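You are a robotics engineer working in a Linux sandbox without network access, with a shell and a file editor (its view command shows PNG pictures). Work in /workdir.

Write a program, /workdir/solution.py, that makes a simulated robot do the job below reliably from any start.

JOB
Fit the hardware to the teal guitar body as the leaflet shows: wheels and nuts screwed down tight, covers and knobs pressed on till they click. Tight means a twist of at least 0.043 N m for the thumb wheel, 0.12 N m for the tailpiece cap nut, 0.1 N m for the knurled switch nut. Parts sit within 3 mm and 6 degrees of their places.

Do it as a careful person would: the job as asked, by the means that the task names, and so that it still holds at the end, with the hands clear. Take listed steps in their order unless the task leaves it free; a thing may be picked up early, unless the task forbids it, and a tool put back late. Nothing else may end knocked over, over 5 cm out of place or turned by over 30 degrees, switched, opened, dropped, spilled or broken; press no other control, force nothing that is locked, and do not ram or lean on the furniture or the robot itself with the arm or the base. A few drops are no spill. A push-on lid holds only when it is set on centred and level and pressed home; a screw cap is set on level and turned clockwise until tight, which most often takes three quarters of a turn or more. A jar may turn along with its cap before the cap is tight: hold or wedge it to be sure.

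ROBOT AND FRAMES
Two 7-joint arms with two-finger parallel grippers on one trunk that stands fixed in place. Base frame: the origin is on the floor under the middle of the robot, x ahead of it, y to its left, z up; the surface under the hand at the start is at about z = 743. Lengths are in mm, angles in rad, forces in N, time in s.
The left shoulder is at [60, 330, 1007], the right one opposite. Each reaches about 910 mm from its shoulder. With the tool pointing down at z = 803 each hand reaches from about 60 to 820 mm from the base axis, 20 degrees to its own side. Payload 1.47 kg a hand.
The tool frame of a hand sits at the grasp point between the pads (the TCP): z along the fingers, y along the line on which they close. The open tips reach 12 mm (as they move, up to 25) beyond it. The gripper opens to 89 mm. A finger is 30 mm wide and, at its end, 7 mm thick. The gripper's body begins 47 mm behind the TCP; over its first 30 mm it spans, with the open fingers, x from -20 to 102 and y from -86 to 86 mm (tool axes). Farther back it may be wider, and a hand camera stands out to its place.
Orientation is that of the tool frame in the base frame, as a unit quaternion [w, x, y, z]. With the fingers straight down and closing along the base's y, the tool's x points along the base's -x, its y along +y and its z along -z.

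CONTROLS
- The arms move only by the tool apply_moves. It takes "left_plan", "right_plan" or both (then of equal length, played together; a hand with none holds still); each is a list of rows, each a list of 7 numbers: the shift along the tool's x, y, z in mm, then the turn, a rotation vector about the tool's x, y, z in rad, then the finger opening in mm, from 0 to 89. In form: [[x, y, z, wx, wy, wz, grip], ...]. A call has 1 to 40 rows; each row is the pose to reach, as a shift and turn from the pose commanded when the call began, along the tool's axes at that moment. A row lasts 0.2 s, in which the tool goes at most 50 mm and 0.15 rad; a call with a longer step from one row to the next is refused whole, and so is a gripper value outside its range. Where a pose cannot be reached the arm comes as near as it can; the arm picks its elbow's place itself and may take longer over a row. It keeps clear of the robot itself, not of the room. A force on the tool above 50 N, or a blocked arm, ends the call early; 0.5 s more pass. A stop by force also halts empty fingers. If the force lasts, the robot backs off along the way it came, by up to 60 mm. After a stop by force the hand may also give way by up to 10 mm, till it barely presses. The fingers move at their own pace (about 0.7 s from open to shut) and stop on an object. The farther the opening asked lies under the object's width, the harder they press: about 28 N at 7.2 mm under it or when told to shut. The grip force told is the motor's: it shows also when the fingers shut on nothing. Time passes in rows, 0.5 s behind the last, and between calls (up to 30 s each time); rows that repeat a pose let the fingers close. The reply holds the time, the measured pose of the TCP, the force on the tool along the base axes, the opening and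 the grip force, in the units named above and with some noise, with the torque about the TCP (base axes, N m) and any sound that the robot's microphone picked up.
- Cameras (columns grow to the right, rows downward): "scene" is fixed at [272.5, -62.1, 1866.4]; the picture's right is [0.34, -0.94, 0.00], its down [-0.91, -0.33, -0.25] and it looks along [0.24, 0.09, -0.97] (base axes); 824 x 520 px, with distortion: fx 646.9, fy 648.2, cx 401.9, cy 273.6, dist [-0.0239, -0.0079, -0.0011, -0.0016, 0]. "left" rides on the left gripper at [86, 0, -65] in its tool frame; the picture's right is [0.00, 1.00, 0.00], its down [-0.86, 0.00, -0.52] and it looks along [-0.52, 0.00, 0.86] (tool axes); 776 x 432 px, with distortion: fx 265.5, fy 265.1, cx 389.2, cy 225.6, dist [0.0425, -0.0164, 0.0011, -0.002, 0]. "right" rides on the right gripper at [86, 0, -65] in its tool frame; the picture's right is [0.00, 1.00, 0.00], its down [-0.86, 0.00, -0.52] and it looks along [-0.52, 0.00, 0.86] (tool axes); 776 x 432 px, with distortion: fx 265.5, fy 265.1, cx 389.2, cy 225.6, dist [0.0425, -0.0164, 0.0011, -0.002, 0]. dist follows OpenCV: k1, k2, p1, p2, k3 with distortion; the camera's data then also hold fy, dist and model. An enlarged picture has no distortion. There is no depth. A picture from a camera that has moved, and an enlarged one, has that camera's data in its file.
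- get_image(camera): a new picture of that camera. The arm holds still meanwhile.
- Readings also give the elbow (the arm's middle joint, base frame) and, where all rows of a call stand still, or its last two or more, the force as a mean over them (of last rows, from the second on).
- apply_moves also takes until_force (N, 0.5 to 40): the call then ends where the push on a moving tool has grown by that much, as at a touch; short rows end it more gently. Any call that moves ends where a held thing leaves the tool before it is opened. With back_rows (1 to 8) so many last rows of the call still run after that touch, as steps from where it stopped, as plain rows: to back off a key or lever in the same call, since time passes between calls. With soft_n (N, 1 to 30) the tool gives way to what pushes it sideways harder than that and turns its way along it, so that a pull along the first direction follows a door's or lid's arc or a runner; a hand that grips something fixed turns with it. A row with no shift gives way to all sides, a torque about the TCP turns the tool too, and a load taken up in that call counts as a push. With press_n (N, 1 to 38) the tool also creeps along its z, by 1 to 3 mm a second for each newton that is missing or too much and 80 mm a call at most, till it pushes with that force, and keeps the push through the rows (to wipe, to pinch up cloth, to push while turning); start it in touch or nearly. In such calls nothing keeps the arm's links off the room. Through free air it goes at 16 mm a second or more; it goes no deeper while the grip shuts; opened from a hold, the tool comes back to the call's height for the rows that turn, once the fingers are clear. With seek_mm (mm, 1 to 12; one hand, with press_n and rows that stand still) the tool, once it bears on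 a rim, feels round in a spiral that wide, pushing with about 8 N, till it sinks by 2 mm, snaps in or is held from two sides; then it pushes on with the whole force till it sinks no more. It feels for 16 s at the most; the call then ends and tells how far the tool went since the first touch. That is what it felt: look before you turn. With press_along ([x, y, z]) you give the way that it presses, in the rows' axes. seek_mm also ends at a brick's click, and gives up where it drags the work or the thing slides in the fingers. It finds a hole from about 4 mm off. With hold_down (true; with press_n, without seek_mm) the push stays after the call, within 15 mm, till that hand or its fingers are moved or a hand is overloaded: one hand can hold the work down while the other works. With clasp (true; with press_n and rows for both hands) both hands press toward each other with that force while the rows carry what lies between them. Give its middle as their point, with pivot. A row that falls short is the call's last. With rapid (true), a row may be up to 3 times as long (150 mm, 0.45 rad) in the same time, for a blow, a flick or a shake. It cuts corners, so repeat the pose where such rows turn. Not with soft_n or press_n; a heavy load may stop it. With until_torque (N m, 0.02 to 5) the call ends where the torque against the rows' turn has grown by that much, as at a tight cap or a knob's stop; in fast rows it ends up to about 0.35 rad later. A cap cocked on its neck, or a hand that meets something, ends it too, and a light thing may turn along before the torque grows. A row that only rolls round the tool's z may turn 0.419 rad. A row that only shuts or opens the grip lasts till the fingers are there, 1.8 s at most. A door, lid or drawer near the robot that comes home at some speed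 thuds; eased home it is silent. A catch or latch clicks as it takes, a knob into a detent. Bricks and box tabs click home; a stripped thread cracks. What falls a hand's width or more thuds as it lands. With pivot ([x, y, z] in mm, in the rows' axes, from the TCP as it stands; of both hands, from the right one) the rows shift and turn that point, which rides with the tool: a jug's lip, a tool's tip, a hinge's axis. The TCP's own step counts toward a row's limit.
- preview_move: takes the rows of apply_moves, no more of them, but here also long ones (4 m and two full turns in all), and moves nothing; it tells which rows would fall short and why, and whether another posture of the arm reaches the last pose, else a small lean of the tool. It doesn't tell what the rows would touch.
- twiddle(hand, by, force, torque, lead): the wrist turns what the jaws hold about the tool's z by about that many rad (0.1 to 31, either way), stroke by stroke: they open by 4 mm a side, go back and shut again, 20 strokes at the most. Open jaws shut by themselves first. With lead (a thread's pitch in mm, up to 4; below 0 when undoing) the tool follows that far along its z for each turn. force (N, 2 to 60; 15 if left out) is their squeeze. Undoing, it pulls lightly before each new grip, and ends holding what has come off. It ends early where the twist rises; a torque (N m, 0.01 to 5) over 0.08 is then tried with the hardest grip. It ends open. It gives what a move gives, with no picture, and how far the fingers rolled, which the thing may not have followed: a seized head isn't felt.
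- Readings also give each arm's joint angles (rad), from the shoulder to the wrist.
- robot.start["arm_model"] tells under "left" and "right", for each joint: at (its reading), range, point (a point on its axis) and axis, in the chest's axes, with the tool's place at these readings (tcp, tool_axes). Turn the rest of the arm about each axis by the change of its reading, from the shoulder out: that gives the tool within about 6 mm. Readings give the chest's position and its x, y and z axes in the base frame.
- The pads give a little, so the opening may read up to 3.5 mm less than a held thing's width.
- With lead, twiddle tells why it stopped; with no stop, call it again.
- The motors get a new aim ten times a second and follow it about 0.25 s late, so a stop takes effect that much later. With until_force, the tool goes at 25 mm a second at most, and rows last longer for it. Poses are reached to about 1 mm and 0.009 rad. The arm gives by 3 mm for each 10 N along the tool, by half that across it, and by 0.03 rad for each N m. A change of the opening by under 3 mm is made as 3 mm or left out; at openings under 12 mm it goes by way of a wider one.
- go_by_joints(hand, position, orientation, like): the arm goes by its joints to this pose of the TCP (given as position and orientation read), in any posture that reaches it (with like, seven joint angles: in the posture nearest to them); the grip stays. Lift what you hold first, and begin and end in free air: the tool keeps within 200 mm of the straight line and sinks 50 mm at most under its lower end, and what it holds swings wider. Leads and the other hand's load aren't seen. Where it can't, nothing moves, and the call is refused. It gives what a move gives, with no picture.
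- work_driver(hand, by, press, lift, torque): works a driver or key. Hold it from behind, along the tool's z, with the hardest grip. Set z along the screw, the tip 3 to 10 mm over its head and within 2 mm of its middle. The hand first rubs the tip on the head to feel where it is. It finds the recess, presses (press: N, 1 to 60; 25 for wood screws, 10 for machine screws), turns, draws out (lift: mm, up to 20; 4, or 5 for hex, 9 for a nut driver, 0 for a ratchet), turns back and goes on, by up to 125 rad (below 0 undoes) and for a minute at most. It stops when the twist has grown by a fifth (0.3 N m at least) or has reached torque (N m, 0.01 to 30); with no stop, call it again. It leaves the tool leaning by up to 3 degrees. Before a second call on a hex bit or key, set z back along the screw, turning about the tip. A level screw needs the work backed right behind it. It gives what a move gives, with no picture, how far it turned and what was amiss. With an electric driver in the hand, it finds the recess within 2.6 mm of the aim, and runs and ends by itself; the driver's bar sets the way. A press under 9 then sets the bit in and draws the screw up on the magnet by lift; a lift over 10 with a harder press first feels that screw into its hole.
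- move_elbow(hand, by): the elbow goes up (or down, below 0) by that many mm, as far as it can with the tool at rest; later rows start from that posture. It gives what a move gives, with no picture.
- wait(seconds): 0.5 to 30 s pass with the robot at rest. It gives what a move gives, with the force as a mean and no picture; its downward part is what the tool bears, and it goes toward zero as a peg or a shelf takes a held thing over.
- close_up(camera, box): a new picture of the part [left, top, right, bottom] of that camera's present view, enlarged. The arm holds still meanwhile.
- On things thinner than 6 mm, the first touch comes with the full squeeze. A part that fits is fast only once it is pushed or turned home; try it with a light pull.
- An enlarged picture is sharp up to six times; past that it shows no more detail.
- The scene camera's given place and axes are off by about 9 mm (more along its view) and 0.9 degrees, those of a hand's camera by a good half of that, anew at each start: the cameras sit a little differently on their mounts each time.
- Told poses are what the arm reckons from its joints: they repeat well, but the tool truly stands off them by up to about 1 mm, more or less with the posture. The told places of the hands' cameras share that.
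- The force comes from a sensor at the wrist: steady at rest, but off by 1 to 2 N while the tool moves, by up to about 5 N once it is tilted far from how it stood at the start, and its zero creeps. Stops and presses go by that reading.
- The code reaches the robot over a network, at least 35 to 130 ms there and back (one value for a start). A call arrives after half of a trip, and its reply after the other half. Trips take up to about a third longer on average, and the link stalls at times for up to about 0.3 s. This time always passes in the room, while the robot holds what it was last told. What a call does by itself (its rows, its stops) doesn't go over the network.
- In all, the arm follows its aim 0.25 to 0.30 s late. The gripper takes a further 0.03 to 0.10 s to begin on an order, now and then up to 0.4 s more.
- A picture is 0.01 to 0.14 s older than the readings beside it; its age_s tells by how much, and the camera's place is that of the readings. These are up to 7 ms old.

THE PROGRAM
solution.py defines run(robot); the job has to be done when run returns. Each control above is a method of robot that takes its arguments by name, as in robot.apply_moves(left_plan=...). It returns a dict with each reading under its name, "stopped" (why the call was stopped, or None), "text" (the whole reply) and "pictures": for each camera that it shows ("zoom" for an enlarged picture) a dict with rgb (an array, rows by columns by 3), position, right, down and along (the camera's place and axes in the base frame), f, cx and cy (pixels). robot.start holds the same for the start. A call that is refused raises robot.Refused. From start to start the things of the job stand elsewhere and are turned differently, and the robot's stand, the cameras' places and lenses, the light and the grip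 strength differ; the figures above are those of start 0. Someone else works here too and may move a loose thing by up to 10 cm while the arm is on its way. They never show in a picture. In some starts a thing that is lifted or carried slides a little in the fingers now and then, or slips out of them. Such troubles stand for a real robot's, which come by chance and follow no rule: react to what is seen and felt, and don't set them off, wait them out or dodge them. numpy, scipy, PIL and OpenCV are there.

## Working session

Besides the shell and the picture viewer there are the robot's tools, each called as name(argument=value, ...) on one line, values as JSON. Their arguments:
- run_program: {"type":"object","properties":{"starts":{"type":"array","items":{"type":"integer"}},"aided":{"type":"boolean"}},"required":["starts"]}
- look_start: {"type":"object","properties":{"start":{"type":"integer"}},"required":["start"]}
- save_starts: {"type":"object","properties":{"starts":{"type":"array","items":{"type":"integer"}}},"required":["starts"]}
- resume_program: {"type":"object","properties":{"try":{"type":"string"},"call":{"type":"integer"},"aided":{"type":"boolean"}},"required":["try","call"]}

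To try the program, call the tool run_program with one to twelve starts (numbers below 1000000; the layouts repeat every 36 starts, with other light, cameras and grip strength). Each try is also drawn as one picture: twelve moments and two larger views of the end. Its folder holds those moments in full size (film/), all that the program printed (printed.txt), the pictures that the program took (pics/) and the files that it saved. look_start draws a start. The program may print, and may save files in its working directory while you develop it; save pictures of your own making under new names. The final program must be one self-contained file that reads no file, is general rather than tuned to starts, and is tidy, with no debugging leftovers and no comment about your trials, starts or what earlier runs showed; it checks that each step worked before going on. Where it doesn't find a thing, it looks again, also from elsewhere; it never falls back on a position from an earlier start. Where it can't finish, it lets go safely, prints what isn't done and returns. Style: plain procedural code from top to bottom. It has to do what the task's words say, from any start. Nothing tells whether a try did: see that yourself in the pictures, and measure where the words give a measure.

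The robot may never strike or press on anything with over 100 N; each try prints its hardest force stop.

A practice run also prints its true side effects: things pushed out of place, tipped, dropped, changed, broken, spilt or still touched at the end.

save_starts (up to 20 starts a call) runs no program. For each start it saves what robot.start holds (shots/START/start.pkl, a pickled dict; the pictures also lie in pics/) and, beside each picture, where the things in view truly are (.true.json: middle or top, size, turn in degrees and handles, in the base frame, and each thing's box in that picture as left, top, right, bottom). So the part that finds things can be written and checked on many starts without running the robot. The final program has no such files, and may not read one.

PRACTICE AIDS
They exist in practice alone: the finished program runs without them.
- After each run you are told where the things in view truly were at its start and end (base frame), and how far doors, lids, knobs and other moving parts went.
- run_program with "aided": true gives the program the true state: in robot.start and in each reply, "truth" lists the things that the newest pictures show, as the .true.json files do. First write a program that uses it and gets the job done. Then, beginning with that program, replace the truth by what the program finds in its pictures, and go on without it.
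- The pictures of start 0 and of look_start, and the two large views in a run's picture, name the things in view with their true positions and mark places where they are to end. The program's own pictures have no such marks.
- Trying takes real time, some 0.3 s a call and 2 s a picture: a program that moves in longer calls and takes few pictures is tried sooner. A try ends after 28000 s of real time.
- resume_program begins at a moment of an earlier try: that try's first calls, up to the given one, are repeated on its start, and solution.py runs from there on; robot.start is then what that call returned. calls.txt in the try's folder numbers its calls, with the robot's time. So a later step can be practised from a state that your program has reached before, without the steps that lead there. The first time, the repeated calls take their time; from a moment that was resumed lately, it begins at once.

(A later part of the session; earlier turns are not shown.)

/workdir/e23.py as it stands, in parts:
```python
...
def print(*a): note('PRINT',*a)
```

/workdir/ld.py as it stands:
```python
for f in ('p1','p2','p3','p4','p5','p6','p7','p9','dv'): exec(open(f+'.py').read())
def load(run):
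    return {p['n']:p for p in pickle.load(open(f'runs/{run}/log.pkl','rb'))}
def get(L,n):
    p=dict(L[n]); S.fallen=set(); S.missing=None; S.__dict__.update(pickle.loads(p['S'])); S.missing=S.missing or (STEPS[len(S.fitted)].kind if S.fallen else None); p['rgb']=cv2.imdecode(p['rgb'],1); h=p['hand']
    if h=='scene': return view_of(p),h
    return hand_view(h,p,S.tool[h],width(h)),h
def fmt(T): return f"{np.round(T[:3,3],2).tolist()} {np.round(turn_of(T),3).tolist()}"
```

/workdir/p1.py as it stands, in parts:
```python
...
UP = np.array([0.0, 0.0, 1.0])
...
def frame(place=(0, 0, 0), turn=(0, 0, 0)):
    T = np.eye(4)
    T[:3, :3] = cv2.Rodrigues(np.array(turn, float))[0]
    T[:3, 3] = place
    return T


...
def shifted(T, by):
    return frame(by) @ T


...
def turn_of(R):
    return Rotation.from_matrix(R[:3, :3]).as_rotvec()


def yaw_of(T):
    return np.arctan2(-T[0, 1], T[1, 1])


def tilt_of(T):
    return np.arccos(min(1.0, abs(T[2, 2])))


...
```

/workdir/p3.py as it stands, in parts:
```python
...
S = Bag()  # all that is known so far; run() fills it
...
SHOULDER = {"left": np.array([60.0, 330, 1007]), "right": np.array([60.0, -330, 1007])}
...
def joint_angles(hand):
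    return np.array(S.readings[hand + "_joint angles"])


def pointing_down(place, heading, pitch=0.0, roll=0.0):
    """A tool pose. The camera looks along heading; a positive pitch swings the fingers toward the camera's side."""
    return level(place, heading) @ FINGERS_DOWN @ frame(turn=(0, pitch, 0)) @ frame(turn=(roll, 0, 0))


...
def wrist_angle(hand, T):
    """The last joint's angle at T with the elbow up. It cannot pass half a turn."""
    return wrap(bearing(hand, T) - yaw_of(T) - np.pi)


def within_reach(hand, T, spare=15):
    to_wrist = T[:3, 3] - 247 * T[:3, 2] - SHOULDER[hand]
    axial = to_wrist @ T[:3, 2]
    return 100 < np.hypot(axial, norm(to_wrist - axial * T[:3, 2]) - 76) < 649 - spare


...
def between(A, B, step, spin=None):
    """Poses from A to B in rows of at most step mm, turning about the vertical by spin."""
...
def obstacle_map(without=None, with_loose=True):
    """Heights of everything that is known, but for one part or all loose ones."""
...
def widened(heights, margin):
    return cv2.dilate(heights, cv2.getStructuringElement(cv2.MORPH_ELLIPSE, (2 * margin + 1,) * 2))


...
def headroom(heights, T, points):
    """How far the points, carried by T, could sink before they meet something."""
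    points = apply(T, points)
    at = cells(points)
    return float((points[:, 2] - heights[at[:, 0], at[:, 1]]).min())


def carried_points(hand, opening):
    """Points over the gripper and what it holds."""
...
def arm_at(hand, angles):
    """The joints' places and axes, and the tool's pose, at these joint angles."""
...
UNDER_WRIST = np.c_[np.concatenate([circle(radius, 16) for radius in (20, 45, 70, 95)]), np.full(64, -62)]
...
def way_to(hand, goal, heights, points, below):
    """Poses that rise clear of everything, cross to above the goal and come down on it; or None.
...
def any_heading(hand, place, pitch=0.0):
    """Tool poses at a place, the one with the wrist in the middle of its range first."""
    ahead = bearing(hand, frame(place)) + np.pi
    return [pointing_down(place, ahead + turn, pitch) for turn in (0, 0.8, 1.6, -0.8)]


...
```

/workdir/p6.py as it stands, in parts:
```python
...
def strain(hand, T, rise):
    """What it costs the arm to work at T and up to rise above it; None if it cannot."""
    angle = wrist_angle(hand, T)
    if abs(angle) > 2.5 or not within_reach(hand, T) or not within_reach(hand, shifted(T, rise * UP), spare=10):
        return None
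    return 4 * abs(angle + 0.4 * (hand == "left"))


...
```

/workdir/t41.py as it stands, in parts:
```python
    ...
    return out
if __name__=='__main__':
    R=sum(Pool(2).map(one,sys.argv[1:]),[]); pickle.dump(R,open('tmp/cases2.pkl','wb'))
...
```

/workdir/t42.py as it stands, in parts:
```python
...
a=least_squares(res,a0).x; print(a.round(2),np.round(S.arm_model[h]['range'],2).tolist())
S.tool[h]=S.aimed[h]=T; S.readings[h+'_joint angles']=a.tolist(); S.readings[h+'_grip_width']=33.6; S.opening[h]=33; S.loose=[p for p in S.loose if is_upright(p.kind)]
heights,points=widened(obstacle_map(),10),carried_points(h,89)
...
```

run_program(starts=[38,40,41,43,46,48,50,51,55,39], aided=true)

```text
start 38: the program ran to its end; ended at 2465 s after 1612 calls; force stops 0; side effects: none; picture: runs/034_start38/film.png
truly, at the start (base frame, mm): saddle bridge middle [544.0, 213.0, 746.0], turned 1.0 degrees; tailpiece middle [671.0, 61.0, 746.0], turned 1.0 degrees; switch ring middle [458.0, 250.0, 756.0], turned -91.0 degrees; soapbar pickup middle [304.0, -396.0, 751.0], turned -82.0 degrees; soapbar pickup middle [425.0, -379.0, 751.0], turned -85.0 degrees; knurled switch nut middle [457.0, 200.0, 756.0], turned -91.0 degrees; soapbar cover middle [737.0, 158.0, 747.0], turned -15.0 degrees; thumb wheel middle [459.0, 150.0, 743.0], turned 143.0 degrees; tailpiece cap nut middle [305.0, 239.0, 747.0], turned -106.0 degrees; soapbar cover middle [610.0, -383.0, 747.0], turned -73.0 degrees; thumb wheel middle [304.0, 320.0, 743.0], turned -26.0 degrees; tailpiece cap nut middle [526.0, 369.0, 747.0], turned 137.0 degrees; gold knob middle [354.0, 309.0, 747.0], turned 84.0 degrees; black knob middle [556.0, 318.0, 747.0], turned -167.0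 degrees; gold knob middle [265.0, 192.0, 747.0], turned 171.0 degrees; black knob middle [312.0, 199.0, 747.0], turned -9.0 degrees
truly, at the end (base frame, mm): saddle bridge middle [544.0, 213.0, 746.0], turned 1.0 degrees; tailpiece middle [671.0, 61.0, 746.0], turned 1.0 degrees; switch ring middle [458.0, 250.0, 756.0], turned -91.0 degrees; soapbar pickup middle [304.0, -396.0, 751.0], turned -82.0 degrees; soapbar pickup middle [425.0, -379.0, 751.0], turned -85.0 degrees; knurled switch nut middle [543.0, -4.0, 788.0], turned -173.0 degrees; soapbar cover middle [737.0, 158.0, 747.0], turned -15.0 degrees; thumb wheel middle [459.0, 150.0, 743.0], turned 143.0 degrees; tailpiece cap nut middle [305.0, 239.0, 747.0], turned -106.0 degrees; soapbar cover middle [610.0, -383.0, 747.0], turned -73.0 degrees; thumb wheel middle [404.0, -59.0, 792.0], turned 92.0 degrees; tailpiece cap nut middle [402.0, -7.0, 808.0], turned -107.0 degrees; gold knob middle [354.0, 309.0, 747.0], turned 84.0 degrees; black knob middle [556.0, 318.0, 747.0], turned -167.0 degrees; gold knob middle [265.0, 192.0, 747.0], turned 171.0 degrees; black knob middle [312.0, 199.0, 747.0], turned -9.0 degrees

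start 40: the program ran to its end; ended at 488 s after 331 calls; force stops 0; side effects: none; picture: runs/034_start40/film.png
truly, at the start (base frame, mm): saddle bridge middle [729.0, 242.0, 746.0], turned -158.0 degrees; tailpiece middle [446.0, 340.0, 746.0], turned 93.0 degrees; switch ring middle [571.0, 237.0, 756.0], turned -90.0 degrees; soapbar pickup middle [388.0, -395.0, 751.0], turned 126.0 degrees; soapbar pickup middle [543.0, -378.0, 751.0], turned -98.0 degrees; knurled switch nut middle [571.0, 187.0, 756.0], turned -90.0 degrees; soapbar cover middle [645.0, 373.0, 747.0], turned 1.0 degrees; thumb wheel middle [508.0, 143.0, 743.0], turned -97.0 degrees; tailpiece cap nut middle [439.0, 188.0, 747.0], turned -117.0 degrees; soapbar cover middle [673.0, -394.0, 747.0], turned -58.0 degrees; thumb wheel middle [677.0, 197.0, 743.0], turned -143.0 degrees; tailpiece cap nut middle [441.0, 381.0, 747.0], turned 47.0 degrees; gold knob middle [438.0, 291.0, 747.0], turned 130.0 degrees; black knob middle [347.0, -41.0, 747.0], turned 18.0 degrees; gold knob middle [393.0, 217.0, 747.0], turned 144.0 degrees; black knob middle [373.0, 285.0, 747.0], turned -150.0 degrees
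truly, at the end (base frame, mm): saddle bridge middle [729.0, 242.0, 746.0], turned -158.0 degrees; tailpiece middle [446.0, 340.0, 746.0], turned 93.0 degrees; switch ring middle [571.0, 237.0, 756.0], turned -90.0 degrees; soapbar pickup middle [388.0, -395.0, 751.0], turned 126.0 degrees; soapbar pickup middle [543.0, -378.0, 751.0], turned -98.0 degrees; knurled switch nut middle [571.0, 187.0, 756.0], turned -90.0 degrees; soapbar cover middle [645.0, 373.0, 747.0], turned 1.0 degrees; thumb wheel middle [508.0, 143.0, 743.0], turned -97.0 degrees; tailpiece cap nut middle [439.0, 188.0, 747.0], turned -117.0 degrees; soapbar cover middle [673.0, -394.0, 747.0], turned -58.0 degrees; thumb wheel middle [677.0, 197.0, 743.0], turned -143.0 degrees; tailpiece cap nut middle [575.0, 83.0, 793.0], turned 96.0 degrees; gold knob middle [438.0, 291.0, 747.0], turned 130.0 degrees; black knob middle [468.0, 66.0, 794.0], turned -59.0 degrees; gold knob middle [393.0, 217.0, 747.0], turned 144.0 degrees; black knob middle [373.0, 285.0, 747.0], turned -150.0 degrees

start 41: the program ran to its end; ended at 4205 s after 3231 calls; force stops 1, the hardest at 50 N; side effects: none; picture: runs/034_start41/film.png
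truly, at the start (base frame, mm): saddle bridge middle [634.0, 266.0, 746.0], turned -27.0 degrees; tailpiece middle [521.0, 404.0, 746.0], turned -24.0 degrees; switch ring middle [561.0, 286.0, 756.0], turned -89.0 degrees; soapbar pickup middle [425.0, -328.0, 751.0], turned 76.0 degrees; soapbar pickup middle [531.0, -331.0, 751.0], turned -91.0 degrees; knurled switch nut middle [562.0, 236.0, 756.0], turned -89.0 degrees; soapbar cover middle [749.0, 257.0, 747.0], turned 132.0 degrees; thumb wheel middle [390.0, 226.0, 743.0], turned -127.0 degrees; tailpiece cap nut middle [677.0, 345.0, 747.0], turned -37.0 degrees; soapbar cover middle [642.0, -339.0, 747.0], turned -117.0 degrees; thumb wheel middle [379.0, 267.0, 743.0], turned 22.0 degrees; tailpiece cap nut middle [772.0, 178.0, 747.0], turned 39.0 degrees; gold knob middle [429.0, 285.0, 747.0], turned 22.0 degrees; black knob middle [446.0, 360.0, 747.0], turned 63.0 degrees; gold knob middle [374.0, 345.0, 747.0], turned -156.0 degrees; black knob middle [652.0, 411.0, 747.0], turned -122.0 degrees
truly, at the end (base frame, mm): saddle bridge middle [634.0, 266.0, 746.0], turned -27.0 degrees; tailpiece middle [521.0, 404.0, 746.0], turned -24.0 degrees; switch ring middle [561.0, 286.0, 756.0], turned -89.0 degrees; soapbar pickup middle [425.0, -328.0, 751.0], turned 76.0 degrees; soapbar pickup middle [531.0, -331.0, 751.0], turned -91.0 degrees; knurled switch nut middle [622.0, -164.0, 788.0], turned -131.0 degrees; soapbar cover middle [749.0, 257.0, 747.0], turned 132.0 degrees; thumb wheel middle [577.0, -17.0, 792.0], turned 166.0 degrees; tailpiece cap nut middle [677.0, 345.0, 747.0], turned -37.0 degrees; soapbar cover middle [642.0, -339.0, 747.0], turned -117.0 degrees; thumb wheel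 middle [503.0, -17.0, 792.0], turned -28.0 degrees; tailpiece cap nut middle [499.0, 35.0, 808.0], turned 125.0 degrees; gold knob middle [430.0, 291.0, 747.0], turned 21.0 degrees; black knob middle [446.0, 360.0, 747.0], turned 63.0 degrees; gold knob middle [433.0, 78.0, 794.0], turned -12.0 degrees; black knob middle [652.0, 411.0, 747.0], turned -122.0 degrees

start 43: the program ran to its end; ended at 4624 s after 3347 calls; force stops 0; side effects: none; picture: runs/034_start43/film.png
truly, at the start (base frame, mm): saddle bridge middle [591.0, 282.0, 746.0], turned -1.0 degrees; tailpiece middle [608.0, 378.0, 746.0], turned -88.0 degrees; switch ring middle [509.0, 286.0, 756.0], turned -85.0 degrees; soapbar pickup middle [373.0, -347.0, 751.0], turned -73.0 degrees; soapbar pickup middle [480.0, -346.0, 751.0], turned -85.0 degrees; knurled switch nut middle [513.0, 236.0, 756.0], turned -85.0 degrees; soapbar cover middle [758.0, 221.0, 747.0], turned 42.0 degrees; thumb wheel middle [313.0, 358.0, 743.0], turned -98.0 degrees; tailpiece cap nut middle [373.0, 363.0, 747.0], turned -71.0 degrees; soapbar cover middle [623.0, -336.0, 747.0], turned -83.0 degrees; thumb wheel middle [421.0, 292.0, 751.0], turned -51.0 degrees; tailpiece cap nut middle [346.0, 310.0, 747.0], turned 41.0 degrees; gold knob middle [426.0, 378.0, 747.0], turned 21.0 degrees; black knob middle [297.0, 64.0, 747.0], turned -147.0 degrees; gold knob middle [374.0, 223.0, 747.0], turned -74.0 degrees; black knob middle [323.0, 252.0, 747.0], turned 123.0 degrees
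truly, at the end (base frame, mm): saddle bridge middle [591.0, 282.0, 746.0], turned -1.0 degrees; tailpiece middle [608.0, 378.0, 746.0], turned -88.0 degrees; switch ring middle [509.0, 286.0, 756.0], turned -85.0 degrees; soapbar pickup middle [373.0, -347.0, 751.0], turned -73.0 degrees; soapbar pickup middle [480.0, -346.0, 751.0], turned -85.0 degrees; knurled switch nut middle [571.0, -163.0, 793.0], turned 139.0 degrees; soapbar cover middle [758.0, 221.0, 747.0], turned 42.0 degrees; thumb wheel middle [453.0, -17.0, 792.0], turned -117.0 degrees; tailpiece cap nut middle [449.0, 35.0, 808.0], turned 16.0 degrees; soapbar cover middle [623.0, -336.0, 747.0], turned -83.0 degrees; thumb wheel middle [421.0, 292.0, 751.0], turned -51.0 degrees; tailpiece cap nut middle [346.0, 310.0, 747.0], turned 41.0 degrees; gold knob middle [426.0, 378.0, 747.0], turned 21.0 degrees; black knob middle [297.0, 64.0, 747.0], turned -147.0 degrees; gold knob middle [374.0, 223.0, 747.0], turned -74.0 degrees; black knob middle [323.0, 252.0, 747.0], turned 123.0 degrees

start 46: the program ran to its end; ended at 2243 s after 1513 calls; force stops 0; side effects: none; picture: runs/034_start46/film.png
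truly, at the start (base frame, mm): saddle bridge middle [623.0, 263.0, 746.0], turned 1.0 degrees; tailpiece middle [668.0, 253.0, 746.0], turned 0.0 degrees; switch ring middle [521.0, 287.0, 756.0], turned -90.0 degrees; soapbar pickup middle [341.0, -347.0, 751.0], turned 180.0 degrees; soapbar pickup middle [455.0, -341.0, 751.0], turned -116.0 degrees; knurled switch nut middle [521.0, 237.0, 756.0], turned -90.0 degrees; soapbar cover middle [821.0, 198.0, 747.0], turned 87.0 degrees; thumb wheel middle [680.0, 14.0, 743.0], turned -47.0 degrees; tailpiece cap nut middle [388.0, 229.0, 747.0], turned -102.0 degrees; soapbar cover middle [572.0, -343.0, 747.0], turned -124.0 degrees; thumb wheel middle [732.0, 353.0, 743.0], turned -118.0 degrees; tailpiece cap nut middle [596.0, 359.0, 747.0], turned -108.0 degrees; gold knob middle [502.0, 402.0, 747.0], turned -105.0 degrees; black knob middle [336.0, 227.0, 747.0], turned -149.0 degrees; gold knob middle [481.0, 346.0, 747.0], turned 21.0 degrees; black knob middle [385.0, 394.0, 747.0], turned -55.0 degrees
truly, at the end (base frame, mm): saddle bridge middle [623.0, 263.0, 746.0], turned 1.0 degrees; tailpiece middle [668.0, 253.0, 746.0], turned 0.0 degrees; switch ring middle [522.0, 287.0, 756.0], turned -90.0 degrees; soapbar pickup middle [341.0, -347.0, 751.0], turned 180.0 degrees; soapbar pickup middle [455.0, -341.0, 751.0], turned -116.0 degrees; knurled switch nut middle [572.0, -164.0, 788.0], turned 2.0 degrees; soapbar cover middle [822.0, 199.0, 747.0], turned 86.0 degrees; thumb wheel middle [453.0, -17.0, 792.0], turned -37.0 degrees; tailpiece cap nut middle [449.0, 35.0, 808.0], turned 123.0 degrees; soapbar cover middle [572.0, -343.0, 747.0], turned -124.0 degrees; thumb wheel middle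 [806.0, 169.0, 743.0], turned 54.0 degrees; tailpiece cap nut middle [596.0, 359.0, 747.0], turned -108.0 degrees; gold knob middle [502.0, 402.0, 747.0], turned -105.0 degrees; black knob middle [336.0, 227.0, 747.0], turned -149.0 degrees; gold knob middle [481.0, 346.0, 747.0], turned 21.0 degrees; black knob middle [385.0, 394.0, 747.0], turned -55.0 degrees

start 48: the program ran to its end; ended at 912 s after 643 calls; force stops 0; side effects: none; picture: runs/034_start48/film.png
truly, at the start (base frame, mm): saddle bridge middle [684.0, 314.0, 746.0], turned -73.0 degrees; tailpiece middle [584.0, 226.0, 746.0], turned 6.0 degrees; switch ring middle [498.0, 251.0, 756.0], turned -88.0 degrees; soapbar pickup middle [295.0, -377.0, 751.0], turned -86.0 degrees; soapbar pickup middle [405.0, -377.0, 751.0], turned -88.0 degrees; knurled switch nut middle [499.0, 201.0, 756.0], turned -88.0 degrees; soapbar cover middle [708.0, 162.0, 747.0], turned -119.0 degrees; thumb wheel middle [359.0, 182.0, 743.0], turned 94.0 degrees; tailpiece cap nut middle [645.0, -50.0, 747.0], turned 33.0 degrees; soapbar cover middle [608.0, -383.0, 747.0], turned -57.0 degrees; thumb wheel middle [505.0, 141.0, 743.0], turned 53.0 degrees; tailpiece cap nut middle [328.0, 145.0, 747.0], turned 93.0 degrees; gold knob middle [348.0, 237.0, 747.0], turned -169.0 degrees; black knob middle [280.0, 239.0, 747.0], turned 116.0 degrees; gold knob middle [384.0, 345.0, 747.0], turned 152.0 degrees; black knob middle [316.0, 186.0, 747.0], turned 86.0 degrees
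truly, at the end (base frame, mm): saddle bridge middle [684.0, 314.0, 746.0], turned -73.0 degrees; tailpiece middle [584.0, 226.0, 746.0], turned 6.0 degrees; switch ring middle [498.0, 251.0, 756.0], turned -88.0 degrees; soapbar pickup middle [295.0, -377.0, 751.0], turned -86.0 degrees; soapbar pickup middle [405.0, -377.0, 751.0], turned -88.0 degrees; knurled switch nut middle [499.0, 201.0, 756.0], turned -88.0 degrees; soapbar cover middle [709.0, 162.0, 747.0], turned -119.0 degrees; thumb wheel middle [403.0, -67.0, 792.0], turned 79.0 degrees; tailpiece cap nut middle [399.0, -15.0, 808.0], turned -15.0 degrees; soapbar cover middle [608.0, -383.0, 747.0], turned -57.0 degrees; thumb wheel middle [508.0, 141.0, 743.0], turned 46.0 degrees; tailpiece cap nut middle [661.0, 231.0, 747.0], turned -81.0 degrees; gold knob middle [348.0, 237.0, 747.0], turned -169.0 degrees; black knob middle [321.0, 313.0, 747.0], turned 121.0 degrees; gold knob middle [384.0, 345.0, 747.0], turned 152.0 degrees; black knob middle [368.0, 66.0, 794.0], turned -71.0 degrees

start 50: the program ran to its end; ended at 3730 s after 2050 calls; force stops 0; side effects: none; picture: runs/034_start50/film.png
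truly, at the start (base frame, mm): saddle bridge middle [662.0, 403.0, 746.0], turned -151.0 degrees; tailpiece middle [484.0, 393.0, 746.0], turned 36.0 degrees; switch ring middle [508.0, 300.0, 756.0], turned -93.0 degrees; soapbar pickup middle [369.0, -334.0, 751.0], turned -92.0 degrees; soapbar pickup middle [510.0, -353.0, 751.0], turned -94.0 degrees; knurled switch nut middle [506.0, 250.0, 756.0], turned -93.0 degrees; soapbar cover middle [801.0, 292.0, 747.0], turned -146.0 degrees; thumb wheel middle [378.0, 215.0, 743.0], turned 71.0 degrees; tailpiece cap nut middle [565.0, 209.0, 747.0], turned -27.0 degrees; soapbar cover middle [720.0, -278.0, 747.0], turned 132.0 degrees; thumb wheel middle [694.0, 90.0, 743.0], turned -103.0 degrees; tailpiece cap nut middle [363.0, 283.0, 747.0], turned 101.0 degrees; gold knob middle [398.0, 410.0, 747.0], turned -123.0 degrees; black knob middle [336.0, 353.0, 747.0], turned 76.0 degrees; gold knob middle [597.0, 335.0, 747.0], turned -108.0 degrees; black knob middle [671.0, 216.0, 747.0], turned 125.0 degrees
truly, at the end (base frame, mm): saddle bridge middle [662.0, 403.0, 746.0], turned -151.0 degrees; tailpiece middle [484.0, 393.0, 746.0], turned 36.0 degrees; switch ring middle [541.0, 313.0, 746.0], turned -166.0 degrees; soapbar pickup middle [369.0, -334.0, 751.0], turned -92.0 degrees; soapbar pickup middle [510.0, -353.0, 751.0], turned -94.0 degrees; knurled switch nut middle [506.0, 250.0, 756.0], turned -93.0 degrees; soapbar cover middle [801.0, 292.0, 747.0], turned -146.0 degrees; thumb wheel middle [453.0, -17.0, 792.0], turned -147.0 degrees; tailpiece cap nut middle [565.0, 209.0, 747.0], turned -27.0 degrees; soapbar cover middle [720.0, -278.0, 747.0], turned 132.0 degrees; thumb wheel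 middle [598.0, 49.0, 788.0], turned -37.0 degrees; tailpiece cap nut middle [449.0, 35.0, 808.0], turned -132.0 degrees; gold knob middle [398.0, 410.0, 747.0], turned -123.0 degrees; black knob middle [336.0, 353.0, 747.0], turned 76.0 degrees; gold knob middle [383.0, 78.0, 794.0], turned 62.0 degrees; black knob middle [671.0, 216.0, 747.0], turned 125.0 degrees

start 51: the program ran to its end; ended at 2338 s after 1973 calls; force stops 0; side effects: none; picture: runs/034_start51/film.png
truly, at the start (base frame, mm): saddle bridge middle [729.0, 229.0, 746.0], turned -171.0 degrees; tailpiece middle [680.0, 370.0, 746.0], turned -6.0 degrees; switch ring middle [531.0, 339.0, 756.0], turned -85.0 degrees; soapbar pickup middle [396.0, -278.0, 752.0], turned 169.0 degrees; soapbar pickup middle [496.0, -275.0, 751.0], turned -96.0 degrees; knurled switch nut middle [536.0, 289.0, 756.0], turned -85.0 degrees; soapbar cover middle [767.0, 366.0, 747.0], turned 171.0 degrees; thumb wheel middle [621.0, 403.0, 743.0], turned 32.0 degrees; tailpiece cap nut middle [770.0, 226.0, 747.0], turned -96.0 degrees; soapbar cover middle [645.0, -283.0, 747.0], turned 26.0 degrees; thumb wheel middle [367.0, 339.0, 743.0], turned 54.0 degrees; tailpiece cap nut middle [359.0, 297.0, 747.0], turned 146.0 degrees; gold knob middle [299.0, 78.0, 747.0], turned 92.0 degrees; black knob middle [297.0, 234.0, 747.0], turned -53.0 degrees; gold knob middle [455.0, 406.0, 747.0], turned 63.0 degrees; black knob middle [445.0, 464.0, 747.0], turned 59.0 degrees
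truly, at the end (base frame, mm): saddle bridge middle [729.0, 229.0, 746.0], turned -171.0 degrees; tailpiece middle [680.0, 370.0, 746.0], turned -6.0 degrees; switch ring middle [531.0, 339.0, 756.0], turned -85.0 degrees; soapbar pickup middle [396.0, -278.0, 752.0], turned 169.0 degrees; soapbar pickup middle [496.0, -275.0, 751.0], turned -96.0 degrees; knurled switch nut middle [536.0, 289.0, 756.0], turned -85.0 degrees; soapbar cover middle [767.0, 366.0, 747.0], turned 171.0 degrees; thumb wheel middle [453.0, 33.0, 792.0], turned -48.0 degrees; soapbar cover middle [645.0, -283.0, 747.0], turned 26.0 degrees; thumb wheel middle [502.0, -30.0, 781.0], turned -178.0 degrees; tailpiece cap nut middle [449.0, 85.0, 808.0], turned 96.0 degrees; gold knob middle [299.0, 78.0, 747.0], turned 92.0 degrees; black knob middle [418.0, 166.0, 794.0], turned -176.0 degrees; gold knob middle [455.0, 406.0, 747.0], turned 63.0 degrees; black knob middle [445.0, 464.0, 747.0], turned 59.0 degrees

start 55: the program ran to its end; ended at 596 s after 393 calls; force stops 0; side effects: gb cap1 is still touched; picture: runs/034_start55/film.png
truly, at the start (base frame, mm): saddle bridge middle [464.0, 299.0, 746.0], turned -81.0 degrees; tailpiece middle [679.0, 218.0, 746.0], turned 12.0 degrees; switch ring middle [571.0, 237.0, 756.0], turned -90.0 degrees; soapbar pickup middle [422.0, -410.0, 751.0], turned 103.0 degrees; soapbar pickup middle [526.0, -391.0, 751.0], turned -90.0 degrees; knurled switch nut middle [571.0, 187.0, 756.0], turned -90.0 degrees; soapbar cover middle [578.0, 321.0, 747.0], turned -119.0 degrees; thumb wheel middle [729.0, 14.0, 743.0], turned 90.0 degrees; tailpiece cap nut middle [477.0, 211.0, 755.0], turned -42.0 degrees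; soapbar cover middle [791.0, -306.0, 747.0], turned 95.0 degrees; thumb wheel middle [731.0, 221.0, 743.0], turned -2.0 degrees; tailpiece cap nut middle [423.0, 209.0, 747.0], turned 44.0 degrees; gold knob middle [345.0, 107.0, 747.0], turned 67.0 degrees; black knob middle [353.0, 238.0, 747.0], turned 128.0 degrees; gold knob middle [377.0, 170.0, 747.0], turned -81.0 degrees; black knob middle [627.0, 245.0, 747.0], turned -163.0 degrees
truly, at the end (base frame, mm): saddle bridge middle [464.0, 299.0, 746.0], turned -81.0 degrees; tailpiece middle [679.0, 218.0, 746.0], turned 12.0 degrees; switch ring middle [571.0, 237.0, 756.0], turned -90.0 degrees; soapbar pickup middle [422.0, -410.0, 751.0], turned 103.0 degrees; soapbar pickup middle [526.0, -391.0, 751.0], turned -90.0 degrees; knurled switch nut middle [571.0, 187.0, 756.0], turned -90.0 degrees; soapbar cover middle [578.0, 321.0, 747.0], turned -119.0 degrees; thumb wheel middle [729.0, 14.0, 743.0], turned 90.0 degrees; tailpiece cap nut middle [477.0, 211.0, 755.0], turned -42.0 degrees; soapbar cover middle [791.0, -306.0, 747.0], turned 95.0 degrees; thumb wheel middle [731.0, 221.0, 743.0], turned -2.0 degrees; tailpiece cap nut middle [619.0, -32.0, 817.0], turned -5.0 degrees; gold knob middle [345.0, 107.0, 747.0], turned 67.0 degrees; black knob middle [353.0, 238.0, 747.0], turned 128.0 degrees; gold knob middle [377.0, 170.0, 747.0], turned -81.0 degrees; black knob middle [627.0, 245.0, 747.0], turned -163.0 degrees

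start 39: the program ran to its end; ended at 1125 s after 785 calls; force stops 0; side effects: none; picture: runs/034_start39/film.png
truly, at the start (base frame, mm): saddle bridge middle [635.0, 209.0, 746.0], turned 9.0 degrees; tailpiece middle [656.0, 323.0, 746.0], turned -21.0 degrees; switch ring middle [577.0, 238.0, 756.0], turned -85.0 degrees; soapbar pickup middle [423.0, -389.0, 751.0], turned -81.0 degrees; soapbar pickup middle [542.0, -389.0, 751.0], turned -92.0 degrees; knurled switch nut middle [582.0, 188.0, 756.0], turned -85.0 degrees; soapbar cover middle [691.0, 209.0, 747.0], turned -12.0 degrees; thumb wheel middle [401.0, 191.0, 743.0], turned -116.0 degrees; tailpiece cap nut middle [351.0, 166.0, 747.0], turned -108.0 degrees; soapbar cover middle [767.0, -402.0, 747.0], turned -65.0 degrees; thumb wheel middle [448.0, 195.0, 743.0], turned 124.0 degrees; tailpiece cap nut middle [400.0, 242.0, 747.0], turned -99.0 degrees; gold knob middle [481.0, 306.0, 747.0], turned 147.0 degrees; black knob middle [355.0, 261.0, 747.0], turned 58.0 degrees; gold knob middle [541.0, 329.0, 747.0], turned -25.0 degrees; black knob middle [368.0, 321.0, 747.0], turned 141.0 degrees
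truly, at the end (base frame, mm): saddle bridge middle [635.0, 209.0, 746.0], turned 9.0 degrees; tailpiece middle [656.0, 323.0, 746.0], turned -21.0 degrees; switch ring middle [577.0, 238.0, 756.0], turned -85.0 degrees; soapbar pickup middle [423.0, -389.0, 751.0], turned -81.0 degrees; soapbar pickup middle [542.0, -389.0, 751.0], turned -92.0 degrees; knurled switch nut middle [622.0, -214.0, 795.0], turned -74.0 degrees; soapbar cover middle [691.0, 209.0, 747.0], turned -12.0 degrees; thumb wheel middle [503.0, -67.0, 792.0], turned 18.0 degrees; tailpiece cap nut middle [351.0, 166.0, 747.0], turned -108.0 degrees; soapbar cover middle [767.0, -402.0, 747.0], turned -65.0 degrees; thumb wheel middle [448.0, 195.0, 743.0], turned 124.0 degrees; tailpiece cap nut middle [499.0, -15.0, 808.0], turned 18.0 degrees; gold knob middle [481.0, 306.0, 747.0], turned 147.0 degrees; black knob middle [355.0, 261.0, 747.0], turned 58.0 degrees; gold knob middle [433.0, 28.0, 794.0], turned 74.0 degrees; black knob middle [468.0, 66.0, 794.0], turned -116.0 degrees
```

```bash
cd /workdir; for s in 38 40 41 43 46 48 50 51 55 39; do echo "== $s"; grep -h "^RESULT\|Trace" runs/034_start$s/trace.txt | cut -c1-200; grep -h "^PRINT" runs/034_start$s/trace.txt | sed 's/[0-9.]* mm/N mm/' | cut -c7-90 | sort | uniq -c | sort -rn | head -6; done
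```

```text
== 38
RESULT cap nut ok 124 s calls 182 272 tilt 88 at [438.0, -47.0, 793.0] body [-2. 73.  7.]
RESULT thumb wheel ok 102 s calls 287 355 tilt 0 at [474.0, 340.0, 743.0] body [ 33. 460. -43.]
RESULT switch nut FAIL the switch nut could not be fitted 1868 s calls 371 1604 tilt 180 at [404.0, 195.0, 751.0] body [-37. 315. -35.]
     15 the switch nut does not go on
      1 the switch nut has moved
== 40
RESULT black knob ok 127 s calls 217 315 tilt 90 at [587.0, 72.0, 797.0] body [ 47. 192.  11.]
RESULT cap nut FAIL the cap nut could not be fitted 0 s calls 331 331 tilt 88 at [575.0, 83.0, 793.0] body [ 35. 204.   8.]
     17 the left hand has no free way
      1 the pictures of the body do not agree
== 41
RESULT thumb wheel ok 49 s calls 329 367 None
RESULT gold knob ok 171 s calls 382 489 tilt 85 at [642.0, 64.0, 797.0] body [102. 133.  11.]
RESULT cap nut ok 159 s calls 508 614 tilt 90 at [611.0, -87.0, 793.0] body [ 72. -16.   8.]
RESULT thumb wheel ok 175 s calls 629 742 tilt 90 at [622.0, 38.0, 794.0] body [ 82. 107.   8.]
RESULT switch nut FAIL the switch nut is not to be found 3110 s calls 757 3230 tilt 90 at [671.0, 144.0, 752.0] body [131. 213. -35.]
      9 the switch nut does not go on
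      2 no hand can get at the switch nut on its side
      2 drop: the fingers shut to N mm, which is not the thumb wheel
      1 the switch nut is not on its seat
      1 the switch nut has slipped out of the fingers
      1 drop: the thumb wheel is not where it was
== 43
RESULT cap nut ok 132 s calls 185 284 tilt 88 at [612.0, -45.0, 793.0] body [122.  25.   8.]
RESULT thumb wheel ok 52 s calls 287 318 None
RESULT switch nut FAIL the switch nut could not be fitted 4093 s calls 334 3347 tilt 180 at [683.0, -48.0, 743.0] body [193.  22. -43.]
      6 the switch nut is not on its seat
      5 the switch nut does not go on
      5 the right hand has no free way
      3 drop: the right hand does not get where it should
      1 the switch nut has slipped out of the fingers
      1 the right hand was stopped: stopped in row 5 (right hand): the held thing left the t
== 46
RESULT cap nut ok 127 s calls 186 275 tilt 88 at [397.0, 250.0, 748.0] body [-93. 319. -38.]
RESULT thumb wheel ok 265 s calls 291 463 tilt 180 at [806.0, 169.0, 743.0] body [316. 238. -43.]
RESULT switch nut FAIL the switch nut could not be fitted 1490 s calls 480 1512 tilt 90 at [553.0, 22.0, 794.0] body [64. 92.  8.]
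      9 the left hand does not get where it should
      4 the switch nut does not go on
      3 no hand can get at the thumb wheel on its head
      1 the switch nut on its side is not where it was
      1 the switch nut is not on its seat
      1 the left hand was stopped on its way: stopped in row 13 (left hand): the arm was blo
== 48
RESULT black knob ok 90 s calls 236 307 tilt 0 at [436.0, 133.0, 750.0] body [ -4. 253. -36.]
RESULT cap nut ok 96 s calls 322 386 tilt 180 at [661.0, 231.0, 747.0] body [220. 351. -40.]
RESULT thumb wheel FAIL the thumb wheel could not be fitted 321 s calls 401 643 tilt 29 at [490.0, 140.0, 745.0] body [ 50. 260. -42.]
     15 the right hand has no free way
      1 the thumb wheel is not where it was
      1 the fingers shut to N mm, which is not the thumb wheel
      1 drop: the black knob is not where it was
== 50
RESULT thumb wheel ok 100 s calls 179 276 tilt 0 at [545.0, 135.0, 788.0] body [ 53. 205.   3.]
RESULT gold knob ok 151 s calls 294 396 tilt 85 at [488.0, 28.0, 797.0] body [-2. 98. 12.]
RESULT cap nut ok 230 s calls 412 534 tilt 180 at [596.0, 301.0, 747.0] body [104. 372. -39.]
RESULT thumb wheel FAIL the thumb wheel could not be fitted 2855 s calls 550 2049 tilt 180 at [535.0, 410.0, 743.0] body [ 42. 480. -43.]
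     10 the thumb wheel does not stay upright
      6 the fingers shut to N mm, which is not the thumb wheel on its head
== 51
RESULT black knob ok 141 s calls 183 279 tilt 85 at [553.0, -36.0, 797.0] body [ 62. -15.  11.]
RESULT cap nut ok 111 s calls 296 366 tilt 0 at [573.0, 206.0, 750.0] body [ 83. 226. -35.]
RESULT thumb wheel ok 1697 s calls 382 1971 tilt 34 at [502.0, -30.0, 781.0] body [11. -9. -5.]
      8 no hand can get at the thumb wheel
== 55
RESULT cap nut FAIL the cap nut could not be fitted 292 s calls 188 392 tilt 180 at [511.0, -55.0, 792.0] body [-29.  65.   7.]
     15 the right hand has no free way
      2 the cap nut on its head has slipped out of the fingers
      1 the right hand was stopped on its way: stopped in row 4 (right hand): the held thing
      1 the right hand was stopped on its way: stopped in row 1 (right hand): the held thing
      1 the right hand does not get where it should
== 39
RESULT black knob ok 108 s calls 205 306 tilt 0 at [490.0, -107.0, 792.0] body [-50.  13.   7.]
RESULT cap nut ok 177 s calls 321 428 tilt 180 at [490.0, -60.0, 792.0] body [-50.  60.   7.]
RESULT thumb wheel ok 110 s calls 443 519 tilt 0 at [605.0, 275.0, 743.0] body [ 66. 395. -43.]
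RESULT gold knob ok 113 s calls 535 612 tilt 8 at [570.0, -29.0, 794.0] body [30. 90.  9.]
RESULT switch nut ok 213 s calls 628 784 tilt 90 at [431.0, 319.0, 749.0] body [-108.  439.  -38.]
      1 the switch nut on its side is not where it was
```

```bash
cd /workdir; for s in 40 48 55 43; do echo "== $s"; n=$(grep -n "no free way" runs/034_start$s/trace.txt | head -1 | cut -d: -f1); sed -n "$((n-11)),$((n+1))p" runs/034_start$s/trace.txt | sed 's/ M \[[^]]*\]//; s/apply_m //' | cut -c1-250; done
```

```text
== 40
323 475.4 l pause<set_opening<take<drop [444.1, 378.0, 769.2] F [-0.3, 0.4, 0.3] w 16.8 hd 2.35 j3/7 -0.038 -0.49 gap 45 
324 476.5 l pause<take<drop [444.2, 378.0, 769.2] F [-0.3, 0.3, 0.4] w 16.8 hd 2.35 j3/7 -0.038 -0.49 gap 45 
325 477.9 l rise<take<drop [443.6, 377.9, 789.3] F [-0.4, 0.3, 0.0] w 16.8 hd 2.35 j3/7 -0.035 -0.508 gap 44 
326 483.4 l travel<drop [550.6, 88.6, 852.1] F [0.6, -1.0, 0.1] w 16.8 hd -3.04 j3/7 -0.154 -0.204 gap 240 
327 484.3 l pause<set_opening<let_go<drop [550.6, 88.6, 852.0] F [0.6, -1.0, 0.3] w 25.2 hd -3.04 j3/7 -0.154 -0.204 gap 240 
328 486.5 l pause<drop [550.6, 88.6, 852.0] F [0.6, -1.0, 0.2] w 25.2 hd -3.04 j3/7 -0.154 -0.204 gap 240 
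329 487.7 l rise<drop [550.7, 88.7, 912.3] F [0.2, -0.7, 0.3] w 25.2 hd -3.05 j3/7 -0.173 -0.431 gap 211 
330 get_image scene truth_of<drop
331 get_image left truth_of<drop
DROP cap nut tilt 88 at [575.0, 83.0, 793.0] body [ 35. 204.   8.]
CHECKPOINT 1 cap nut 331
PRINT the left hand has no free way
PRINT the left hand has no free way
== 48
636 close_up right look<aim<seat
   > aim share 0.75 hand [-9.14, -0.08, 28.37] [-0.001, -0.616, -0.0] body [439.97, -120.35, 785.64] [0.002, -0.002, 0.0] part-on-body [-36.61, 53.35, 23.27] [-0.006, -0.003, -2.358]
637 900.5 r settle_on<seat [396.5, -73.2, 835.3] F [0.4, -0.6, -0.8] w 17.6 hd -2.36 j3/7 0.258 -2.328 gap 51 
638 901.7 r settle_on<seat [396.7, -73.9, 834.7] F [0.3, -0.6, -0.5] w 17.6 hd -2.36 j3/7 0.258 -2.334 gap 51 
639 904.5 r lower<ease_down<seat [396.4, -73.6, 817.1] F [0.2, -0.4, -0.8] w 17.6 hd -2.36 j3/7 0.201 -2.592 gap 51 stopped in row 10 (right hand): TOUCH
   > ease_down True [-37.13, 53.33, 3.07] [0.007, 0.004, -2.361]
640 908.1 r catch_thread<seat [393.2, -68.8, 816.3] F [-2.7, 0.6, -1.9] w 17.6 hd -2.96 j3/7 -1.047 -1.157 gap 51 
641 908.9 r rise<catch_thread<seat [393.3, -68.8, 816.4] F [-1.4, 1.9, -10.1] w 17.6 hd -2.96 j3/7 -1.042 -1.157 gap 51 
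   > catch_thread True
642 910.7 r pause<set_opening<let_go<seat [393.3, -68.9, 816.4] F [0.6, -0.3, -1.0] w 26.6 hd -2.96 j3/7 -1.042 -1.157 gap 51 
643 912.3 r rise<seat [394.0, -69.7, 854.0] F [0.5, -0.5, -1.2] w 26.6 hd -2.96 j3/7 -0.941 -1.239 gap 51 
PRINT the right hand has no free way
PRINT the right hand has no free way
== 55
372 529.3 r settle_on<take<take_upright [510.6, -69.1, 824.2] F [0.5, 2.6, -3.9] w 25.2 hd -1.83 j3/7 -0.728 0.569 gap 42 
373 close_up right look<see_again<take<take_upright
   > see_again cap nut on its head change 0.48 clear 1.02 [515.11, -53.01, 785.59] [0.015, -0.013, 0.0]
374 530.5 r settle_on<take<take_upright [510.6, -69.9, 822.6] F [0.3, 2.2, -3.7] w 25.2 hd -1.84 j3/7 -0.712 0.534 gap 42 
375 532.4 r lower<take<take_upright [510.9, -68.7, 812.7] F [0.3, 2.5, -3.9] w 25.2 hd -1.83 j3/7 -0.695 0.517 gap 42 
376 533.4 r pause<set_opening<take<take_upright [509.6, -68.1, 812.6] F [-1.2, 3.6, -3.5] w 16.8 hd -1.83 j3/7 -0.693 0.517 gap 42 
377 534.5 r pause<take<take_upright [509.6, -68.1, 812.6] F [-1.6, 3.8, -3.4] w 16.8 hd -1.83 j3/7 -0.693 0.518 gap 42 
378 535.9 r rise<take<take_upright [510.7, -68.9, 832.4] F [0.1, 2.3, -4.3] w 16.8 hd -1.83 j3/7 -0.716 0.555 gap 42 
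379 546.5 r travel<lay_aside<take_upright [604.0, -23.6, 835.3] F [-0.2, 1.4, 0.2] w 16.8 hd -0.52 j3/7 -1.285 1.037 gap 42 
PRINT the right hand does not get where it should
380 547.7 r pause<draw_back [604.1, -23.4, 835.6] F [-0.2, 1.4, 0.5] w 16.8 hd -0.52 j3/7 -1.285 1.037 gap 42 
PRINT the right hand has no free way
381 551.2 r pause<draw_back [604.1, -23.4, 835.6] F [-0.1, 1.2, 0.3] w 16.8 hd -0.52 j3/7 -1.285 1.037 gap 42 
== 43
   > examine switch nut on its side 0.54 [234.   6. 741.] => [] TRUTH []
3307 4574.4 r travel<park<use<search [429.0, -330.6, 1270.5] F [1.1, 0.2, -1.4] w 88.9 hd 3.14 j3/7 -0.611 0.101 gap 80 
3308 4577.1 l travel<search<find<take_upright [539.6, 259.4, 960.7] F [0.0, 0.5, -0.9] w 88.9 hd 3.0 j3/7 -0.017 0.007 gap 85 
3309 get_image left look<survey<search<find
3339 4602.7 l travel<park<use<views_around [430.1, 329.9, 1270.2] F [0.1, 0.2, -0.8] w 88.9 hd -3.14 j3/7 -0.077 0.014 gap 80 
3340 4605.4 r travel<swing_elbow<use<views_around [489.8, -164.8, 1020.0] F [1.2, 0.1, -1.6] w 88.9 hd -2.78 j3/7 -0.449 0.028 gap 80 
3341 4606.8 go_by_j r swing_elbow<use<views_around<examine [489.8, -164.8, 1019.4] F [1.3, 0.3, -1.7] w 88.9 hd -2.78 j3/7 -0.19 0.012 gap 80 
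3342 4612.0 r travel<views_around<examine<survey [355.6, -57.4, 828.7] F [1.2, 0.2, -1.6] w 88.9 hd -0.3 j3/7 -0.04 -2.1 gap 80 
3344 4617.4 r travel<views_around<examine<survey [337.5, -95.6, 818.3] F [1.0, 0.4, -1.7] w 88.9 hd -1.99 j3/7 -0.073 -2.14 gap 80 
3346 4623.9 r travel<views_around<examine<survey [355.4, -57.8, 827.9] F [0.9, 0.3, -1.9] w 88.9 hd 1.79 j3/7 0.803 -0.572 gap 80 
   > examine switch nut on its side 0.62 [355. -57. 744.] => [] TRUTH []
PRINT the right hand has no free way
PRINT the right hand has no free way
```

```bash
cd /workdir && cat > t46.py <<'EOF'
exec(open('ld.py').read()); exec(open('ds.py').read())
def follow(hand,poses,angles):
    out=[]
    for goal in poses:
        for _ in range(3):
            places,axes,T=arm_at(hand,angles); miss=np.r_[goal[:3,3]-T[:3,3],turn_of(goal@inv(T))]
            angles=angles+pinv(np.c_[np.cross(axes,T[:3,3]-places),axes].T)@miss
        out.append(angles)
    return out
def why(hand,poses,heights):
    angles=joint_angles(hand); low,high=np.transpose(S.arm_model[hand]['range']); low,high=np.minimum(low+.15,angles-.03),np.maximum(high-.15,angles+.03)
    for k,(g,a) in enumerate(zip(poses,follow(hand,poses,angles))):
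        if not within_reach(hand,g,4): return k,'reach'
        if (a<low).any() or (a>high).any(): return k,'limit',a.round(2)
        if tilt_of(g)>.4 and headroom(heights,frame(arm_at(hand,a)[0][5]),UNDER_WRIST)<0: return k,'wrist'
    return 'ok',a.round(2)
def report(h):
    T=S.aimed[h]; print(h,fmt(T),'tilt',round(tilt_of(T),2),'angles',joint_angles(h),'wrist_angle',wrist_angle(h,T).round(2))
    heights=widened(obstacle_map(),10)
    print(' rise',why(h,between(T,shifted(T,100*UP),20),heights))
    G=pointing_down(T[:3,3]+40*UP,yaw_of(T)); print(' upright',why(h,between(T,G,20),heights))
    global rehearse
    old=rehearse
    def rehearse(hand,poses,heights): print('    ',len(poses),why(hand,poses,heights)); return old(hand,poses,heights)
    way_to(h,any_heading(h,(430,SHOULDER[h][1],1270))[0],heights,carried_points(h,89),0); rehearse=old
if __name__=='__main__':
    L=load('034_start40'); v,h=get(L,331); report(h)
    for run,n,h,place,hd in (('034_start48',636,'right',(394,-69.7,854),-2.96),('034_start55',373,'right',(604.1,-23.4,835.6),-.52)):
        L=load(run); get(L,n); T=S.tool[h]; print(run,joint_angles(h),fmt(T),tilt_of(T))
        if '48' in run:
            A=shifted(T,-18*UP); B=shifted(frame(turn=-.6*UP)@T,(0,0,0)); B[:3,3]=(393.3,-68.9,816.4); C=shifted(B,38*UP)
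            a=follow(h,between(T,A,5)+between(A,B,5)+between(B,C,5),joint_angles(h))[-1]; S.readings[h+'_joint angles']=a.round(3).tolist(); S.tool[h]=S.aimed[h]=C; S.held[h]=None; report(h)
EOF
OMP_NUM_THREADS=1 python t46.py
```

```text
left [550.62, 88.57, 912.19] [-2.659, -0.13, -1.577] tilt 1.07 angles [ 1.044  0.447 -0.173  2.272  1.258 -0.815 -0.431] wrist_angle -0.55
 rise ('ok', array([ 1.06,  0.24, -0.18,  2.13,  1.59, -0.79, -0.93]))
 upright (7, 'limit', array([ 0.47,  1.33,  0.38, -0.03,  2.76, -1.85, -2.55]))
     11 (5, 'limit', array([ 0.7 ,  0.03, -0.39,  1.53,  3.  , -1.18, -2.76]))
     20 (11, 'limit', array([ 0.15,  0.65,  0.41,  1.03,  2.9 , -1.51, -2.63]))
     20 (9, 'limit', array([ 1.16,  0.05, -0.8 ,  1.64,  2.96, -1.04, -2.67]))
     20 (13, 'limit', array([ 1.52, -0.35, -0.91,  1.31,  2.54, -1.51, -2.65]))
     13 (5, 'limit', array([ 0.61,  0.14, -0.14,  1.43,  2.92, -1.17, -2.58]))
     22 (10, 'limit', array([ 0.3 ,  0.85,  0.4 ,  0.78,  2.85, -1.55, -2.57]))
     22 (9, 'limit', array([ 0.87,  0.21, -0.4 ,  1.44,  2.97, -1.1 , -2.55]))
     22 (15, 'limit', array([ 1.51, -0.34, -0.91,  1.31,  2.54, -1.51, -2.65]))
     14 (6, 'limit', array([ 0.51,  0.29,  0.04,  1.17,  2.91, -1.34, -2.55]))
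     23 (9, 'limit', array([ 0.38,  1.02,  0.39,  0.57,  2.81, -1.58, -2.56]))
     23 (10, 'limit', array([ 0.63,  0.54, -0.03,  0.93,  2.95, -1.39, -2.5 ]))
     23 (17, 'limit', array([ 1.8 , -0.21, -1.39,  1.11,  2.75, -1.61, -2.84]))
034_start48 [ 0.525  0.005  0.269  2.515  2.253 -0.01  -2.244] [397.1, -73.4, 837.4] [-2.58, -1.066, -0.817] 0.6139173707449654
right [393.3, -68.9, 854.4] [-2.929, -0.27, -0.928] tilt 0.61 angles [ 1.287 -0.146 -0.634  2.652  4.804  0.339 -4.462] wrist_angle 0.48
 rise (0, 'limit', array([ 1.29, -0.23, -0.62,  2.67,  4.91,  0.4 , -4.58]))
 upright (0, 'limit', array([ 1.31, -0.18, -0.66,  2.65,  5.21,  0.36, -4.86]))
     55 (0, 'limit', array([ 1.31, -0.18, -0.61,  2.65,  4.95,  0.45, -4.48]))
     66 (0, 'limit', array([ 1.31, -0.14, -0.6 ,  2.64,  4.94,  0.43, -4.44]))
     66 (0, 'limit', array([ 1.26, -0.34, -0.64,  2.71,  4.94,  0.44, -4.69]))
     66 (0, 'limit', array([ 1.26, -0.34, -0.64,  2.71,  4.94,  0.44, -4.69]))
     55 (0, 'limit', array([ 1.31, -0.17, -0.61,  2.64,  4.96,  0.44, -4.48]))
     66 (0, 'limit', array([ 1.31, -0.14, -0.6 ,  2.64,  4.94,  0.43, -4.44]))
     66 (0, 'limit', array([ 1.26, -0.29, -0.65,  2.67,  4.95,  0.41, -4.7 ]))
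     66 (0, 'limit', array([ 1.26, -0.29, -0.65,  2.67,  4.95,  0.41, -4.7 ]))
     55 (0, 'limit', array([ 1.31, -0.16, -0.61,  2.63,  4.96,  0.44, -4.49]))
     67 (0, 'limit', array([ 1.31, -0.14, -0.6 ,  2.64,  4.94,  0.43, -4.44]))
     67 (0, 'limit', array([ 1.26, -0.24, -0.67,  2.64,  4.97,  0.38, -4.72]))
     67 (0, 'limit', array([ 1.26, -0.24, -0.67,  2.64,  4.97,  0.38, -4.72]))
034_start55 [ 0.698  0.857 -0.728  2.065 -1.288 -1.321  0.569] [510.6, -69.1, 824.2] [-1.895, -1.452, -0.972] 0.9482414421560004
```

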